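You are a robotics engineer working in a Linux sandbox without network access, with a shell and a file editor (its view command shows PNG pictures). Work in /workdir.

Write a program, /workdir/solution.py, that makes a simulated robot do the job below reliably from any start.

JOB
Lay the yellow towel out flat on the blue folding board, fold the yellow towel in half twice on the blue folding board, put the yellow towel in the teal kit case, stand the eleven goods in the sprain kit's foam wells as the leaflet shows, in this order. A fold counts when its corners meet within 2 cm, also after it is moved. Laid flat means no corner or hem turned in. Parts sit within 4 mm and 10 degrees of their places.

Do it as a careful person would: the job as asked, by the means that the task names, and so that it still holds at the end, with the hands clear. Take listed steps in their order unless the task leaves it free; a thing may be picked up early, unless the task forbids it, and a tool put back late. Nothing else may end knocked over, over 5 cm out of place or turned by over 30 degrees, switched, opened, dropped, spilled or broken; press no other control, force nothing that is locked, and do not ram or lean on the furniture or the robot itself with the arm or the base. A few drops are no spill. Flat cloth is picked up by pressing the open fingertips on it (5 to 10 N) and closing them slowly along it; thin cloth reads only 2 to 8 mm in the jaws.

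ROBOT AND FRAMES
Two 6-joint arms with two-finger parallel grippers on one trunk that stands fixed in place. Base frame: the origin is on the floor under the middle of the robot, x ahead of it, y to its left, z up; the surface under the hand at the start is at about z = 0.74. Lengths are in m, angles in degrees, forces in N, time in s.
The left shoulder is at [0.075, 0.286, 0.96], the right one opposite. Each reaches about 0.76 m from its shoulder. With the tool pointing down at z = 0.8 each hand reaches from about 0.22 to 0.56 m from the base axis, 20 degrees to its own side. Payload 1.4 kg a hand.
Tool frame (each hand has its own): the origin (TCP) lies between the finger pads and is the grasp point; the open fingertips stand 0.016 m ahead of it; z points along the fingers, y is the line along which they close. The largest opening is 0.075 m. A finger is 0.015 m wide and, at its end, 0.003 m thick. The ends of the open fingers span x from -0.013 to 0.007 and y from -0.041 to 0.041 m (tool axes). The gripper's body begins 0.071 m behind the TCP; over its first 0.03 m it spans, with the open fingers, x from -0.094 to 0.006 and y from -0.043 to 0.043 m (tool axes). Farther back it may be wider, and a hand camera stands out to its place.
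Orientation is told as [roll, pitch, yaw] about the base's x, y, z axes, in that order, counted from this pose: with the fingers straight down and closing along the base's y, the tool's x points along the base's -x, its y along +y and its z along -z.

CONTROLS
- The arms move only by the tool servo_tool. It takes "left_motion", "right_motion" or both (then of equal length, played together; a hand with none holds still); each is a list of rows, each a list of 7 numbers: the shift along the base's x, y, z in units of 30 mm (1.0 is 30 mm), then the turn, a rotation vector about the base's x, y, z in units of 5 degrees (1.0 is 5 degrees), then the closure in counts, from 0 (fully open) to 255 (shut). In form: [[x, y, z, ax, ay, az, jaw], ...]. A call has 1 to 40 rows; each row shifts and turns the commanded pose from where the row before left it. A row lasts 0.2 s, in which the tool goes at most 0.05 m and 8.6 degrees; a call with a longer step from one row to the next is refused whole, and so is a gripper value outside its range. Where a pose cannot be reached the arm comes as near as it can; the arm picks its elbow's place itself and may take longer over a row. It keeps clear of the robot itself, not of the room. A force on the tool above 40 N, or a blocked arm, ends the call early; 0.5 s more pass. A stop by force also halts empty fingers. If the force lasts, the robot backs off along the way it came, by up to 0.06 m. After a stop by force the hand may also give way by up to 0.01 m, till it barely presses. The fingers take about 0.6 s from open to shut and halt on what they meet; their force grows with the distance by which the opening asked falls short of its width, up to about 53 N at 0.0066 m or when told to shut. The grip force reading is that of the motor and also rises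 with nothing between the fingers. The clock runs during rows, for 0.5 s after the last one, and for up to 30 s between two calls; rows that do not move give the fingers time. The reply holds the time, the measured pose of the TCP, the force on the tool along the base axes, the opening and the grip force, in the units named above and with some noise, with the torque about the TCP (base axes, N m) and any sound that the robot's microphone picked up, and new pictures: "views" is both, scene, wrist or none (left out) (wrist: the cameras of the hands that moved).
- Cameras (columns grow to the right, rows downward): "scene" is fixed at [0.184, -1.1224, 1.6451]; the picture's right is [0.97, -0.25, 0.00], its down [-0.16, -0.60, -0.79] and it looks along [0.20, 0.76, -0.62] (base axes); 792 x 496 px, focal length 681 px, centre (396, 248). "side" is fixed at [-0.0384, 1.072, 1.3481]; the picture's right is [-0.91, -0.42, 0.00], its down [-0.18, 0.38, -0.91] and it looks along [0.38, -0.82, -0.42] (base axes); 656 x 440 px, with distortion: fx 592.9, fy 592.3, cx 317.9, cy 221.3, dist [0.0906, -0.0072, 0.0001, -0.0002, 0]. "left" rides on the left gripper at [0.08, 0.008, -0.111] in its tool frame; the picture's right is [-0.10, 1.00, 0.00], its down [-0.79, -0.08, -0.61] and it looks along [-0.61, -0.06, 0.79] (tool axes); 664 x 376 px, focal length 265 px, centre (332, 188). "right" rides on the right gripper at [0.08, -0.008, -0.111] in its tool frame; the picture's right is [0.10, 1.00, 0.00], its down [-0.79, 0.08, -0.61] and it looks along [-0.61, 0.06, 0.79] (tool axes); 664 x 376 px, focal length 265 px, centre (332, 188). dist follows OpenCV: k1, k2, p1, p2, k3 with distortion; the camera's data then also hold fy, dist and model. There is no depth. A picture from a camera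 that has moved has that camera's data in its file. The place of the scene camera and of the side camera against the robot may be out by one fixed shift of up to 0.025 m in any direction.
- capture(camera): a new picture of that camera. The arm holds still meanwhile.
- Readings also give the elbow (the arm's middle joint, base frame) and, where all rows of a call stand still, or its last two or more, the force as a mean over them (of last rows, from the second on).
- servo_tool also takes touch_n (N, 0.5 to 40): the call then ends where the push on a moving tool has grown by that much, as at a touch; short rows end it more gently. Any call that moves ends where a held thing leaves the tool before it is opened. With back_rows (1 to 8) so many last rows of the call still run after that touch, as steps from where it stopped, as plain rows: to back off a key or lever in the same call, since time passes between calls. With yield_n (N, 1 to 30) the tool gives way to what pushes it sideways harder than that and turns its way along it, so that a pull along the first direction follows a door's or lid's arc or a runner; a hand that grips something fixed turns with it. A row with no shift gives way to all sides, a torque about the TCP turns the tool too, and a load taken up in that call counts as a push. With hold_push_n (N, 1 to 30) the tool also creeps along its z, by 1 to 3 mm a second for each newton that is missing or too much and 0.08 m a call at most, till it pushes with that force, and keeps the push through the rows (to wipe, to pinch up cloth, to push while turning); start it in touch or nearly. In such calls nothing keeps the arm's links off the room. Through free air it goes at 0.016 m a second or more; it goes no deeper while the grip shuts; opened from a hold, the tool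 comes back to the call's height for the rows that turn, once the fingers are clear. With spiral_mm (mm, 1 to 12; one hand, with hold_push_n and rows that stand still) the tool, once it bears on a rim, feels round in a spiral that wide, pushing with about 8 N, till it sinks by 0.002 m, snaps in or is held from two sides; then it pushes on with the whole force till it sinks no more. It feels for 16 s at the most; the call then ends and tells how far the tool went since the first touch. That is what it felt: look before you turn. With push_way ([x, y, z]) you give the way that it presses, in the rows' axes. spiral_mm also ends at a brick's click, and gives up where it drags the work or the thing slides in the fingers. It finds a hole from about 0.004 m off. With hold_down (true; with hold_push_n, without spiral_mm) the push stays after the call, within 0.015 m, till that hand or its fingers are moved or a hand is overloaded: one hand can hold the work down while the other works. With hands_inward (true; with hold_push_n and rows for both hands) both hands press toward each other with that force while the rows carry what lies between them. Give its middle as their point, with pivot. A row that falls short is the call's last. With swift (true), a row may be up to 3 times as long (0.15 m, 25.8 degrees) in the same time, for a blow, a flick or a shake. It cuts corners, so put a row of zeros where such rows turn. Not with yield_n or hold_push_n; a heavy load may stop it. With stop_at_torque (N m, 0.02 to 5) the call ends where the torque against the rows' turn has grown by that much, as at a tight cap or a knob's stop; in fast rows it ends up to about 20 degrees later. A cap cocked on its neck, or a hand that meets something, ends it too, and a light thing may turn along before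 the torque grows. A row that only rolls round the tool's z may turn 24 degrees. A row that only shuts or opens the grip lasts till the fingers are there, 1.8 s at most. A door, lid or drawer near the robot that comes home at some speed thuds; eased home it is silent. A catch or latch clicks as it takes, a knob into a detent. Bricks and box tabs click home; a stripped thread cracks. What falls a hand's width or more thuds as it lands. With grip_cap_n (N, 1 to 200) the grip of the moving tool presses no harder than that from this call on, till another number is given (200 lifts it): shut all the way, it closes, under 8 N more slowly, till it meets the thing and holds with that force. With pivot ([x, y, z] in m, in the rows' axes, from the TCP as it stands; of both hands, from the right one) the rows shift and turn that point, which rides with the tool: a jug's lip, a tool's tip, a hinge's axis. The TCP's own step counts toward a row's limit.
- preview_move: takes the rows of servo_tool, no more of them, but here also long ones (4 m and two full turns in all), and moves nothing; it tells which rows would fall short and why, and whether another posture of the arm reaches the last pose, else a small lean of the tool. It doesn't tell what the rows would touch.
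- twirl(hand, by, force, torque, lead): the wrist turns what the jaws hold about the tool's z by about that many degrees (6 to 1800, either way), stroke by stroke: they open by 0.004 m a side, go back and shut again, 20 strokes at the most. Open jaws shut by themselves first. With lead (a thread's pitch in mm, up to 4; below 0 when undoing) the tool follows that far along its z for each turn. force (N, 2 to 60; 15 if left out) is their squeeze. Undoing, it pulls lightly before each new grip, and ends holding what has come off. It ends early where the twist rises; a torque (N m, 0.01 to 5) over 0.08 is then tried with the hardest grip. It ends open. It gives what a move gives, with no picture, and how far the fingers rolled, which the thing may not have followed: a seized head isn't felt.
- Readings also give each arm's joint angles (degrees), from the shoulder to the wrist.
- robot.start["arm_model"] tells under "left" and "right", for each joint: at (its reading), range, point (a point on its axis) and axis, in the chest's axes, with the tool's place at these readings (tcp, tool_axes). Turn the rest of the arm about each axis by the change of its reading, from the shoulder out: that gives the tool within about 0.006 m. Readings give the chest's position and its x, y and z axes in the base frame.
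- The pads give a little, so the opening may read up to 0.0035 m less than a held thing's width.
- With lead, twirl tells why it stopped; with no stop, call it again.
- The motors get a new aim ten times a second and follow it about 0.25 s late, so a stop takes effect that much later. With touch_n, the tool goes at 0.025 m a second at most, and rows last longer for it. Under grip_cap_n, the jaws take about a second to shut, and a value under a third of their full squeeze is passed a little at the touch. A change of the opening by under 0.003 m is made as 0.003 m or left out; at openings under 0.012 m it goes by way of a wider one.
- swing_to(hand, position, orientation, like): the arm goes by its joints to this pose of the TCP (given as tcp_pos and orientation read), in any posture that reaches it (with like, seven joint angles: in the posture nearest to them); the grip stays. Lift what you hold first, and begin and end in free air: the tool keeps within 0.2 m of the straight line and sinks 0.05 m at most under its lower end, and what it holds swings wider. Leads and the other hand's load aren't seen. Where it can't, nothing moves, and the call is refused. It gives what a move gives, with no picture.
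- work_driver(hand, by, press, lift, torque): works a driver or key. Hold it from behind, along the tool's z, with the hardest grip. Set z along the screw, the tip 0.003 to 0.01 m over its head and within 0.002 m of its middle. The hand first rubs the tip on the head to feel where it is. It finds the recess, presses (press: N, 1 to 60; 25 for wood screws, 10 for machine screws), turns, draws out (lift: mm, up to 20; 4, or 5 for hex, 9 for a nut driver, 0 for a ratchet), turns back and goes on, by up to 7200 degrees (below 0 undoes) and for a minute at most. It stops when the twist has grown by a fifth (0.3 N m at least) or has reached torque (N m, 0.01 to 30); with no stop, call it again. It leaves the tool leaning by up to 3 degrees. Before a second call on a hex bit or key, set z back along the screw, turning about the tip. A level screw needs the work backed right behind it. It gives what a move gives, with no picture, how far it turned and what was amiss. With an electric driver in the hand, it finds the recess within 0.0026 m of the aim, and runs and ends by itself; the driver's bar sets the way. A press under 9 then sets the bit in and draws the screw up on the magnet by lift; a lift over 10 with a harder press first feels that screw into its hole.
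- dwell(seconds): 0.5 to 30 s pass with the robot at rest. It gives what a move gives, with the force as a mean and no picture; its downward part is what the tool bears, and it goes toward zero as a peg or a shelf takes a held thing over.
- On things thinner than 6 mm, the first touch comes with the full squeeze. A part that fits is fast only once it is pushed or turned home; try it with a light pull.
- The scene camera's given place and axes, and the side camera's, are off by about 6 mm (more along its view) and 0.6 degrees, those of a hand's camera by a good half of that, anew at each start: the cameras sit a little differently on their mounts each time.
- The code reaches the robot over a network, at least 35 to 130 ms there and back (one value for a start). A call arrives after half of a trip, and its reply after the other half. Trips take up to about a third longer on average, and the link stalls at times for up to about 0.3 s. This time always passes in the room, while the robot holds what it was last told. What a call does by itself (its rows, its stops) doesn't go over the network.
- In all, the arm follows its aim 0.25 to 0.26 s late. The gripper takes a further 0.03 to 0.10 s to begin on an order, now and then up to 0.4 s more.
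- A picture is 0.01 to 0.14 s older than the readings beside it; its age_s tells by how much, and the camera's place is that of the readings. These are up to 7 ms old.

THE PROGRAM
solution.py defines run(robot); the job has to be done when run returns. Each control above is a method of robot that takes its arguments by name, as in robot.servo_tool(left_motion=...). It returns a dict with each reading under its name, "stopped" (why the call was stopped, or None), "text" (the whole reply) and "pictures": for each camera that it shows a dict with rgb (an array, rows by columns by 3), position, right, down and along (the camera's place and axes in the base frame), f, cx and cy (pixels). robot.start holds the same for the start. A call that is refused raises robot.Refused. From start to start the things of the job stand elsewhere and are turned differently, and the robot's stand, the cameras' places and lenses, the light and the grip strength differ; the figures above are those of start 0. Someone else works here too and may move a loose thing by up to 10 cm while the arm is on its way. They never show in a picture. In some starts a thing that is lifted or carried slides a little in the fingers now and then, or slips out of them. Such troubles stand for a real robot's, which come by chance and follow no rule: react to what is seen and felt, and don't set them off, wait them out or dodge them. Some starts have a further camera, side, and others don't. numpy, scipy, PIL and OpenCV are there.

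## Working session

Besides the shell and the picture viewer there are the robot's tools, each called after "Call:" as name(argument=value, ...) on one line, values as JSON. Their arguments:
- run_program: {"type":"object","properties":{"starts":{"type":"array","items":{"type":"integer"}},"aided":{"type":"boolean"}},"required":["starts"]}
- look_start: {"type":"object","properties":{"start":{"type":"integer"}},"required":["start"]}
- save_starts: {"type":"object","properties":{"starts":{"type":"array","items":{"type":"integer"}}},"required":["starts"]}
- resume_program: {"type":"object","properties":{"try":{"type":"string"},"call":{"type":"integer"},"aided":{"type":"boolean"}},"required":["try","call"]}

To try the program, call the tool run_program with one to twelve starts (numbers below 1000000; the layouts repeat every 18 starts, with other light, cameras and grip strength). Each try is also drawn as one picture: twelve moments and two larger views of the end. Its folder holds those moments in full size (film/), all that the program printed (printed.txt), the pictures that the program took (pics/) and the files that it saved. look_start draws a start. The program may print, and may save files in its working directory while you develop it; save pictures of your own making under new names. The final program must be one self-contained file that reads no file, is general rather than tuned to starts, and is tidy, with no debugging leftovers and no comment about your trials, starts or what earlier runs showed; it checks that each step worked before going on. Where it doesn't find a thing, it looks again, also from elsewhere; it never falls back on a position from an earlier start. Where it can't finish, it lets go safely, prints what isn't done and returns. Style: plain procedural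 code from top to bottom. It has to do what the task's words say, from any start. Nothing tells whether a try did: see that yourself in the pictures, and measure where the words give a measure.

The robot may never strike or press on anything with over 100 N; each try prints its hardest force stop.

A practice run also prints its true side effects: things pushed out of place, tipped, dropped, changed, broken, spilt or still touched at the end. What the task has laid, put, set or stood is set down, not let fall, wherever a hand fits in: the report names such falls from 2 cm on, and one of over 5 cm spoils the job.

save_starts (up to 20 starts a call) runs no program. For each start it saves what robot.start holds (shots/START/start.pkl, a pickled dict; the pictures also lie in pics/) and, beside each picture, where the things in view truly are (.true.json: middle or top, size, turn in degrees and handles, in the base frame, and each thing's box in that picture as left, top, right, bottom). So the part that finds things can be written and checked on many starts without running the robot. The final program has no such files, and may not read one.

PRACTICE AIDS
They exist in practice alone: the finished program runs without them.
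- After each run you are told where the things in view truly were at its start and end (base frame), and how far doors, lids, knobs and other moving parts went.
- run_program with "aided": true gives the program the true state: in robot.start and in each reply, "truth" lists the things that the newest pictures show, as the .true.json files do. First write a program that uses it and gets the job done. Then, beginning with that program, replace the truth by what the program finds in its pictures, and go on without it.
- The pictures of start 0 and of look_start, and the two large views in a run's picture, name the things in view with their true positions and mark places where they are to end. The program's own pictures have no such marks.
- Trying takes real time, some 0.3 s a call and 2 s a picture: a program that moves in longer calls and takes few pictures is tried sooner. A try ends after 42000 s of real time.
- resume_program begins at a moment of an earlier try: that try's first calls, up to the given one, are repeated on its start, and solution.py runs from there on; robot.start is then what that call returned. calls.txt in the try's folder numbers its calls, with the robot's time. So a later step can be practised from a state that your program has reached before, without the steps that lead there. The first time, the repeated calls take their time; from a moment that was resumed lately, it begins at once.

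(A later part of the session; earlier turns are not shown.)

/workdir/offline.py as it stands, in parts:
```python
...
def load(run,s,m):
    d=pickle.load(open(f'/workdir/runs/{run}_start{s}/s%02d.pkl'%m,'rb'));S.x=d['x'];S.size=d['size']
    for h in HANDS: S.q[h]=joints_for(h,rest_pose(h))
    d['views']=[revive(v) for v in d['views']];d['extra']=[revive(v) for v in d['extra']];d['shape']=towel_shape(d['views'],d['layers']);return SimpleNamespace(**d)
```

```bash
cd /workdir; cat src/f_goods_sight.py; cat gl.py
```

```text
# -------------------------------------------------------------------------------------- seeing the goods
# A good has a kind, a foot (the middle of its underside) and axes, of which z runs from its foot to its top.
# Its pose is found by moving a coloured model of it until that covers the most pixels of the same colours.

# Each kind's profile from the middle of its foot to that of its top: share of its width, height, colour so far.
PROFILES = {
    "bandage": [(0.89, 0, "beige"), (0.99, 0.003, "beige"), (0.98, 0.0153, "beige"), (0.98, 0.0342, "navy"),
                (0.98, 0.048, "beige"), (0.88, 0.05, "beige"), (0, 0.05, "beige")],
    "jar": [(0.93, 0, "green"), (0.99, 0.002, "green"), (0.97, 0.0395, "green"), (0, 0.041, "green")],
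    "can": [(1.01, 0.0035, "white"), (1.01, 0.0638, "blue"), (0.9, 0.087, "white"), (0, 0.09, "white")],
    "roll": [(0.65, 0, "brown"), (1, 0, "white"), (1, 0.024, "grey"), (0.65, 0.025, "white"), (0, 0.025, "brown")],
    "box": [(0.98, 0, "red"), (0.97, 0.0548, "red"), (0, 0.055, "red")],
    "vial": [(0.9, 0, "pink"), (1.02, 0.012, "pink"), (1, 0.034, "pink"), (0.85, 0.0415, "pink"),
             (0.64, 0.051, "white"), (0, 0.052, "white")],
}
TOWEL_TOP = 0.775
MAIN_COLOUR = {"bandage": "beige", "jar": "green", "can": "blue", "roll": "brown", "box": "red", "vial": "pink"}

# Each colour's ranges of warmth, coolness and light, the mix of red, green and blue that measures it, and its weight.
COLOURS = {
    "beige": ((0.08, 0.26), (-0.22, -0.06), (0.12, 1.1), (1, 0, -1), 1),
    "navy": ((-0.7, 0.05), (0.22, 0.9), (0.0, 0.4), (-1, 0, 1), 0.7),
    "green": ((-2, -0.07), (-1.2, -0.03), (0.08, 1.1), (-0.5, 1, -0.5), 1),
    "blue": ((-2, -0.3), (0.38, 1.5), (0.08, 0.8), (0, -1, 1), 1),
    "brown": ((0.1, 0.6), (-0.9, -0.18), (0.0, 0.6), (1, 0, -0.9), 1),
    "red": ((0.45, 2), (-0.6, 0.06), (0.05, 0.9), (1, -1, 0), 1),
    "pink": ((0.2, 0.85), (0.08, 0.5), (0.1, 1.1), (1, -1, 0), 1),
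    "white": ((-0.08, 0.04), (0.03, 0.11), (0.25, 2), None, 0.3),
    "grey": ((-0.15, 0.06), (-0.05, 0.115), (0.15, 0.76), None, 0.3),
}


def half_size(kind):
    radius, height = GOODS[kind]
    return np.r_[BOX_HALF if kind == "box" else (radius, radius), height / 2]


def girth(kind, angles):
    """Points round a good's cross-section."""
    around = direction(angles)
    return around / (np.abs(around).max(-1, keepdims=True) if kind == "box" else 1) * half_size(kind)[:2]


def outline_points(kind):
    """Points round a good's foot and top, in its axes."""
    return np.vstack([at_height(girth(kind, np.arange(16) * np.pi / 8), z) for z in (0.0, GOODS[kind][1])])


def middle_of(good):
    return good.foot + good.axes[:, 2] * GOODS[good.kind][1] / 2


@cache
def surface(kind, step):
    """For each part of a good its colour, points all over it, and the outward area that each point stands for."""
    parts, start = [], np.zeros(2)
    for *end, colour in PROFILES[kind]:
        size = half_size(kind)[:2].mean()
        count = int(np.pi * (start[0] + end[0]) * size * norm((end - start) * [size, 1]) / step ** 2) + 8
        along, angles = (np.arange(count)[:, None] + 0.5) / count, np.arange(count) * 2.39996
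        points, beside, ahead = (at_height(spot[:, :1] * girth(kind, angles + turn), spot[:, 1])
                                 for shift, turn in ((0, 0), (0, 1e-4), (1e-4, 0))
                                 for spot in [start + (along + shift) * (end - start)])
        areas = np.cross(beside - points, ahead - points) * 2e8 * np.pi / count
        parts.append((colour, points, areas * COLOURS[colour][4]))
        start = np.array(end)
    return parts


def pixels_in(view, colour):
    ranges = zip((view.warm, view.cool, view.light), COLOURS[colour])
    return np.all([(values > low) & (values < high) for values, (low, high) in ranges], 0)


def hulls_of(mask):
    filled = mask.astype(np.uint8)
    for outline in cv2.findContours(filled, cv2.RETR_EXTERNAL, cv2.CHAIN_APPROX_SIMPLE)[0]:
        cv2.fillConvexPoly(filled, cv2.convexHull(outline), 1)
    return filled > 0


def likeness(view, colour):
    """From 1 where a picture shows a colour to -1 where it does not, passing 0 halfway across each edge."""
    if colour not in view.likeness:
        own, mix = pixels_in(view, colour), COLOURS[colour][3]
        if colour == "brown":
            own = hulls_of(own | grow(own, 8) & (view.light < 0.2) & (view.cool < -0.01) & (view.warm > -0.02))
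        like = 2.0 * own - 1
        if mix:
            amount = view.shade @ np.float32(mix)
            peak = cv2.dilate(amount * own, np.ones((7, 7)))
            like = np.where(own & grow(own, -2), 1, np.clip(4 * amount / np.maximum(peak, 1e-6) - 2, -1, 1))
            like[(peak <= 0) | (amount > 1.3 * peak)] = -1
        like, haze = (cv2.GaussianBlur(like.astype(np.float32), (0, 0), blur) for blur in (0.8, 3))
        view.likeness[colour] = np.dstack([like, np.ones_like(like), like - haze])
    return view.likeness[colour]


def covered_by(view, goods, margin):
    return grow(np.any([np.zeros(view.hidden.shape)] + [silhouette(view, good) for good in goods], 0), margin)


def evidence(view, good):
    """What a picture tells about each of a good's colours, leaving out what other goods hide or mimic."""
    others = [other for other in S.goods if other is not good]
    before = [other for other in others if norm(middle_of(other) - view.pose[0]) < norm(middle_of(good) - view.pose[0])]
    alike = covered_by(view, [other for other in others if other.kind == good.kind], 2) & ~covered_by(view, [good], -2)
    free = ~covered_by(view, before, 2) & ~alike & (view.hidden == 0)
    free[[0, -1]] = free[:, [0, -1]] = False
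    return {colour: likeness(view, colour) * free[..., None] for *_, colour in PROFILES[good.kind]}


def coverage(good, feet, axes, view, maps, step):
    """For many poses: the pixels that agree less those that don't, those seen, the edges that agree, all pixels."""
    totals = np.zeros((len(feet), 4))
    sunk = FOAM_Z if outside_box(to_frame(S.x[CASE], good.foot), CASE_HALF) < 0 else 0
    cameras, alongs = ((view.pose[0] - feet)[:, None] @ axes)[:, 0], view.pose[1][:, 2] @ axes
    for colour, points, areas in surface(good.kind, step):
        facing = np.maximum(cameras @ areas.T - (points * areas).sum(1), 0)
        points, facing = points[facing.any(0)], facing[:, facing.any(0)]
        spots = feet[:, None] + points @ axes.transpose(0, 2, 1)
        depths = np.maximum(alongs @ points.T - (cameras * alongs).sum(1, keepdims=True), 0.03)
        pixels = facing * view.f ** 2 / depths ** 3 * np.clip((spots[..., 2] - sunk) / 0.002 + 0.5, 0, 1)
        totals += np.c_[(pixels[:, None] @ sample(maps[colour], project(view, spots)))[:, 0], pixels.sum(1)]
    return totals


def agreement(good, view):
    """What share of a good is in a picture's sight, and how well that matches the picture."""
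    totals = coverage(good, good.foot[None], good.axes[None], view, evidence(view, good), 0.004)[0]
    return totals[1] / (totals[3] + 1e-6), totals[0] / (totals[1] + 0.05 * totals[3] + 1e-6)


def fit_good(good, views, shifts, turns=(), pivot=None):
    """Where pictures show a good, given some likely shifts and turns about a pivot, and how well it matches there."""
    freedoms = np.array([np.r_[shift, 0, 0, 0] for shift in shifts] + [np.r_[0, 0, 0, turn] for turn in turns])
    maps, pivot = [evidence(view, good) for view in views], middle_of(good) if pivot is None else pivot
    mean, root, chance = np.zeros(len(freedoms)), np.eye(len(freedoms)), np.random.default_rng(0)
    step = 0.0012 * 1.5 ** int(np.log(max(min(norm(good.foot - view.pose[0]) for view in views) / 0.15, 1)) / 0.4)

    def judge(amounts, step):
        moves = amounts @ freedoms
        turn = Rotation.from_rotvec(moves[:, 3:]).as_matrix()
        feet, axes = pivot + moves[:, :3] + turn @ (good.foot - pivot), turn @ good.axes
        return feet, axes, np.array([coverage(good, feet, axes, *each, step) for each in zip(views, maps)])

    for rounds in range(12):
        steps = chance.normal(size=(8 * len(mean) + 8, len(mean))) @ root
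        trials = mean + np.vstack([steps, -steps])
        totals = judge(trials, step * (2 if rounds < 6 else 1))[2]
        scores = totals @ ([1, 0, 0.5, 0] if rounds < 3 else [0.1, 0, 2, 0])
        scores = (scores / (0.2 * np.sqrt(totals[..., 3].mean(1, keepdims=True)) + 1)).sum(0)
        best = trials[np.argsort(2.5 * np.log1p(trials ** 2 / 4).sum(1) - scores)[:len(trials) // 5]]
        root = np.linalg.cholesky(0.25 * root.T @ root + 0.75 * (best - mean).T @ (best - mean) / len(best)).T
        mean = best.mean(0)
    feet, axes, totals = judge(mean[None], step)
    shares = totals[:, 0] / (totals[:, 0, 3:] + 1e-6)
    return SimpleNamespace(kind=good.kind, foot=feet[0], axes=axes[0], shown=shares[:, 1].max(),
                           explained=totals[:, 0, 0].sum(), match=shares[:, 0].sum() / (shares[:, 1].sum() + 0.05))


def ground_under(points):
    """The height of the table, the board, the case or the towel in it."""
    local = to_frame(S.x[CASE], points)
    outside = outside_box(local, CASE_HALF)
    ground = np.where(outside_box(to_frame(S.x[BOARD], points), BOARD_HALF) < 0.003, BOARD_Z, TABLE_Z)
    ground = np.where(outside < 0.003, np.where(outside > -0.007, RIM_Z, FOAM_Z), ground)
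    return np.where(outside_box(local - BAY_MIDDLE, BAY_HALF) < -0.015, TOWEL_TOP, ground)


def resting(kind, xy, heading, lying):
    """A good that stands at a spot (0), or lies there on its broad (1) or narrow (2) side, its top toward a heading."""
    axes, half = rot_z(heading) @ rot_y((lying > 0) * np.pi / 2) @ rot_z((lying == 1) * np.pi / 2), half_size(kind)
    middle = at_height(xy, ground_under(xy) + half[2 - lying])
    return SimpleNamespace(kind=kind, foot=middle - half[2] * axes[:, 2], axes=axes)


def posture_of(good):
    lying = 2 - np.abs(good.axes[2]).argmax()
    return lying if good.kind == "box" else min(lying, 1)


def stands(good):
    return good.axes[2, 2] > np.cos(8 * DEG)


def fit_resting(good, view, spread, turn):
    """Where a picture shows a good that keeps its posture on level ground."""
    turns = [turn * UP] * (good.kind == "box" or not stands(good))
    seen = fit_good(good, [view], np.diag([spread, spread, 0.0007]), turns)
    seen.foot[2], seen.distance = good.foot[2], norm(middle_of(seen) - view.pose[0])
    return seen


def stands_out(good, view):
    """Whether a good shows against the table, the board or the case, unlike a picture or a thing in the room."""
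    body = silhouette(view, good)
    around = grow(body, 7) & ~grow(body, 3) & ~covered_by(view, S.goods, 2) & (view.hidden == 0)
    table = (np.abs(view.warm) < 0.05) & (np.abs(view.cool + 0.01) < 0.04) & (view.light > 0.45)
    return (pixels_in(view, MAIN_COLOUR[good.kind])[around].sum() < 0.3 * around.sum()
            and (ground_under(middle_of(good)) > TABLE_Z or table[around].sum() > 0.35 * around.sum()))


def best_posture(kind, view, uv, postures):
    """The good that best explains a picture round a pixel, of those that rest in one of these ways."""
    seen = []
    for lying in postures:
        level = half_size(kind)[2 - lying] * (2 if kind == "roll" and not lying else 1)
        xy = on_level(view, uv, ground_under(on_level(view, uv, TABLE_Z + level)) + level)[:2]
        headings = np.arange(3 if kind == "box" else 6 if lying else 1) * np.pi / 3
        seen += [fit_resting(resting(kind, xy, heading, lying), view, 0.007, 0.5) for heading in headings]
    return max(seen, key=lambda good: good.match)


def doubt_posture(good, seen, view):
    """Where a good matches a picture poorly, the other way of resting that matches it clearly better, if any."""
    if seen.match < (0.86 if good.kind == "box" else 0.68):
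        goods, now = S.goods, posture_of(good)
        forget(good)
        other = best_posture(good.kind, view, project(view, middle_of(seen)),
                             [lying for lying in range(3 if good.kind == "box" else 2) if lying != now])
        S.goods = goods
        better = other.match > max(seen.match + 0.09, 0.45) and other.explained > 0.85 * seen.explained
        return other if better and other.shown > 0.6 else None


def good_in_patch(view, kind, uv, may_lie):
    """The standing or lying good that best explains a patch of its main colour, if there is one."""
    radius, height = GOODS[kind]
    spot = on_level(view, uv.mean(0), TABLE_Z + height / 2)
    area = len(uv) * (norm(spot - view.pose[0]) / view.f) ** 2 / (2 * radius * (0.008 if kind == "roll" else height))
    if norm(spot - view.pose[0]) > 0.65 or not 0.05 < area < 8 or outside_box(spot[:2] - [0.48, -0.05], [0.4, 0.65]) > 0:
        return None
    seen = best_posture(kind, view, uv.mean(0), [0])
    seen = may_lie and doubt_posture(seen, seen, view) or seen
    return seen if seen.match > 0.35 and seen.shown > 0.6 and stands_out(seen, view) else None


def forget(good):
    S.goods = [other for other in S.goods if other is not good]


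def see_goods(view, fallen=()):
    """Bring the loose goods up to date with a picture: move those it shows, drop those it lacks, add new ones."""
    for good in sorted(S.goods, key=lambda good: norm(good.foot - view.pose[0])):
        distance = norm(middle_of(good) - view.pose[0])
        if good.well is None and distance < max(1.5 * good.distance, 0.3) and agreement(good, view)[0] > 0.4:
            seen = fit_resting(good, view, 0.005 + 0.01 * distance, 0.15)
            other = doubt_posture(good, seen, view) if norm((good.foot - tip_of("right"))[:2]) < 0.04 else None
            if other or seen.match < 0.3 and seen.shown > 0.5:
                forget(good)
                S.goods += [SimpleNamespace(well=None, shifted=False, **vars(other))] if other else []
            elif seen.match > 0.3 and distance < max(good.distance, 0.2):
                vars(good).update(vars(seen))
    for kind, colour in MAIN_COLOUR.items():
        own = pixels_in(view, colour) & ~view.yellow & (view.hidden == 0) & ~covered_by(view, S.goods, 5)
        patches, count = ndimage.label(grow(grow(grow(own, -1), 5 if kind == "bandage" else 3), -1))
        for label in np.flatnonzero(np.bincount(patches.ravel())[1:] > 12) + 1:
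            seen = good_in_patch(view, kind, pixels_of(patches == label), kind in fallen)
            if seen and all(norm(middle_of(good) - middle_of(seen)) > 0.018 + 0.02 * seen.distance for good in S.goods):
                S.goods.append(SimpleNamespace(well=None, shifted=False, **vars(seen)))
# offline access to the goods pictures of a run
exec(open('/workdir/offline.py').read())
def recs(run,s,tag=None):
    for f in sorted(glob.glob(f'/workdir/runs/{run}_start{s}/g*.pkl')):
        d=SimpleNamespace(**pickle.load(open(f,'rb')));d.n=int(f[-7:-4])
        if tag is None or d.tag in tag.split(): yield d
def crop(d,point,half,size=200,img=None):
    v=SimpleNamespace(**d.view) if isinstance(d.view,dict) else d.view;uv=project(v,point);r=max(half*v.f/norm(point-v.pose[0]),12)
    return cv2.resize(cv2.getRectSubPix((v.rgb if img is None else img).astype(np.float32),(int(2*r),int(2*r)),tuple((uv-.5).tolist())),(size,size),interpolation=cv2.INTER_CUBIC).clip(0,255).astype(np.uint8)
def sheet(ims,cols):
    ims=ims+[ims[0]*0]*(-len(ims)%cols);cv2.imwrite('/workdir/tmp/a.png',np.vstack([np.hstack(ims[i:i+cols]) for i in range(0,len(ims),cols)])[...,::-1])
STARTS22=[0,1,2,3,4,6,7,9,10,14,16,17]
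def truths(d,case=[None]):
    """true goods of a record in my frame"""
    c=[t for t in d.T if t['name']=='teal kit case' and 'centre' in t]
    if c: case[0]=np.array(c[0]['centre'][:2])
    out=[]
    for t in d.T:
        k=t['name'].split()[-1]
        if k in GOODS and case[0] is not None:
            p=at_height(from_frame(np.r_[d.x[CASE][:2],d.x[BOARD][2]],np.array(t['centre'][:2])-case[0]),t['centre'][2])
            out.append(SimpleNamespace(kind=k,foot=p-GOODS[k][1]/2*UP,axes=rot_z((t['yaw']+90)*DEG+d.x[BOARD][2]),tilt=t['tilt'],centre=p,t=t))
    return out
```

```bash
cd /workdir; cat > tmp/r74.py <<'EOF'
import pickle,numpy as np,cv2,sys
ims=[]
for g in (40,41,42,43,44,45,46,47,48,49,67,68):
    try: d=pickle.load(open(f'/workdir/runs/028_start74/g{g:03d}.pkl','rb'))
    except Exception as e: print(g,e);ims.append(ims[-1]*0);continue
    im=d['view']['rgb'][...,::-1].copy()
    T=[t for t in d['T'] if 'box' in t['name']]
    print(g,d['tag'],d['call'],round(d['width'],4),[(t['centre'],t.get('tilt'),t.get('yaw',t.get('turn'))) for t in T])
    cv2.putText(im,f'g{g} {d["tag"]}',(10,25),0,.8,(0,0,255),2);ims.append(im)
cv2.imwrite('/workdir/tmp/a.png',np.vstack([np.hstack(ims[i:i+3]) for i in (0,3,6,9)]))
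EOF
python3 tmp/r74.py; ls runs/028_start74/g*.pkl | tail -3
```

```text
40 take 425 0.0334 [([0.597, -0.166, 0.767], 0, 72.0)]
41 look_in_hand 433 0.0213 [([0.509, -0.017, 0.793], 12, 85.0)]
42 look_in_hand 437 0.0213 [([0.514, -0.017, 0.784], 5, 85.0)]
43 look_in_hand 440 0.0213 [([0.51, -0.009, 0.801], 16, 85.0)]
44 look_in_hand 443 0.0213 [([0.511, -0.014, 0.782], 8, 85.0)]
45 look_in_hand 446 0.0213 [([0.516, -0.019, 0.801], 8, 84.0)]
46 look_in_hand 450 0.0213 [([0.519, -0.013, 0.788], 10, 86.0)]
47 look_in_hand 453 0.0213 [([0.513, -0.014, 0.798], 8, 86.0)]
48 look_in_hand 456 0.0213 [([0.514, -0.014, 0.782], 12, 86.0)]
49 stand_goods 461 0.0342 [([0.5, -0.015, 0.775], 59, 85.0)]
67 look_from_above 526 0.0745 [([0.5, -0.015, 0.775], 59, 85.0)]
68 look_from_above 528 0.0745 [([0.5, -0.015, 0.775], 59, 85.0)]
runs/028_start74/g066.pkl
runs/028_start74/g067.pkl
runs/028_start74/g068.pkl
```

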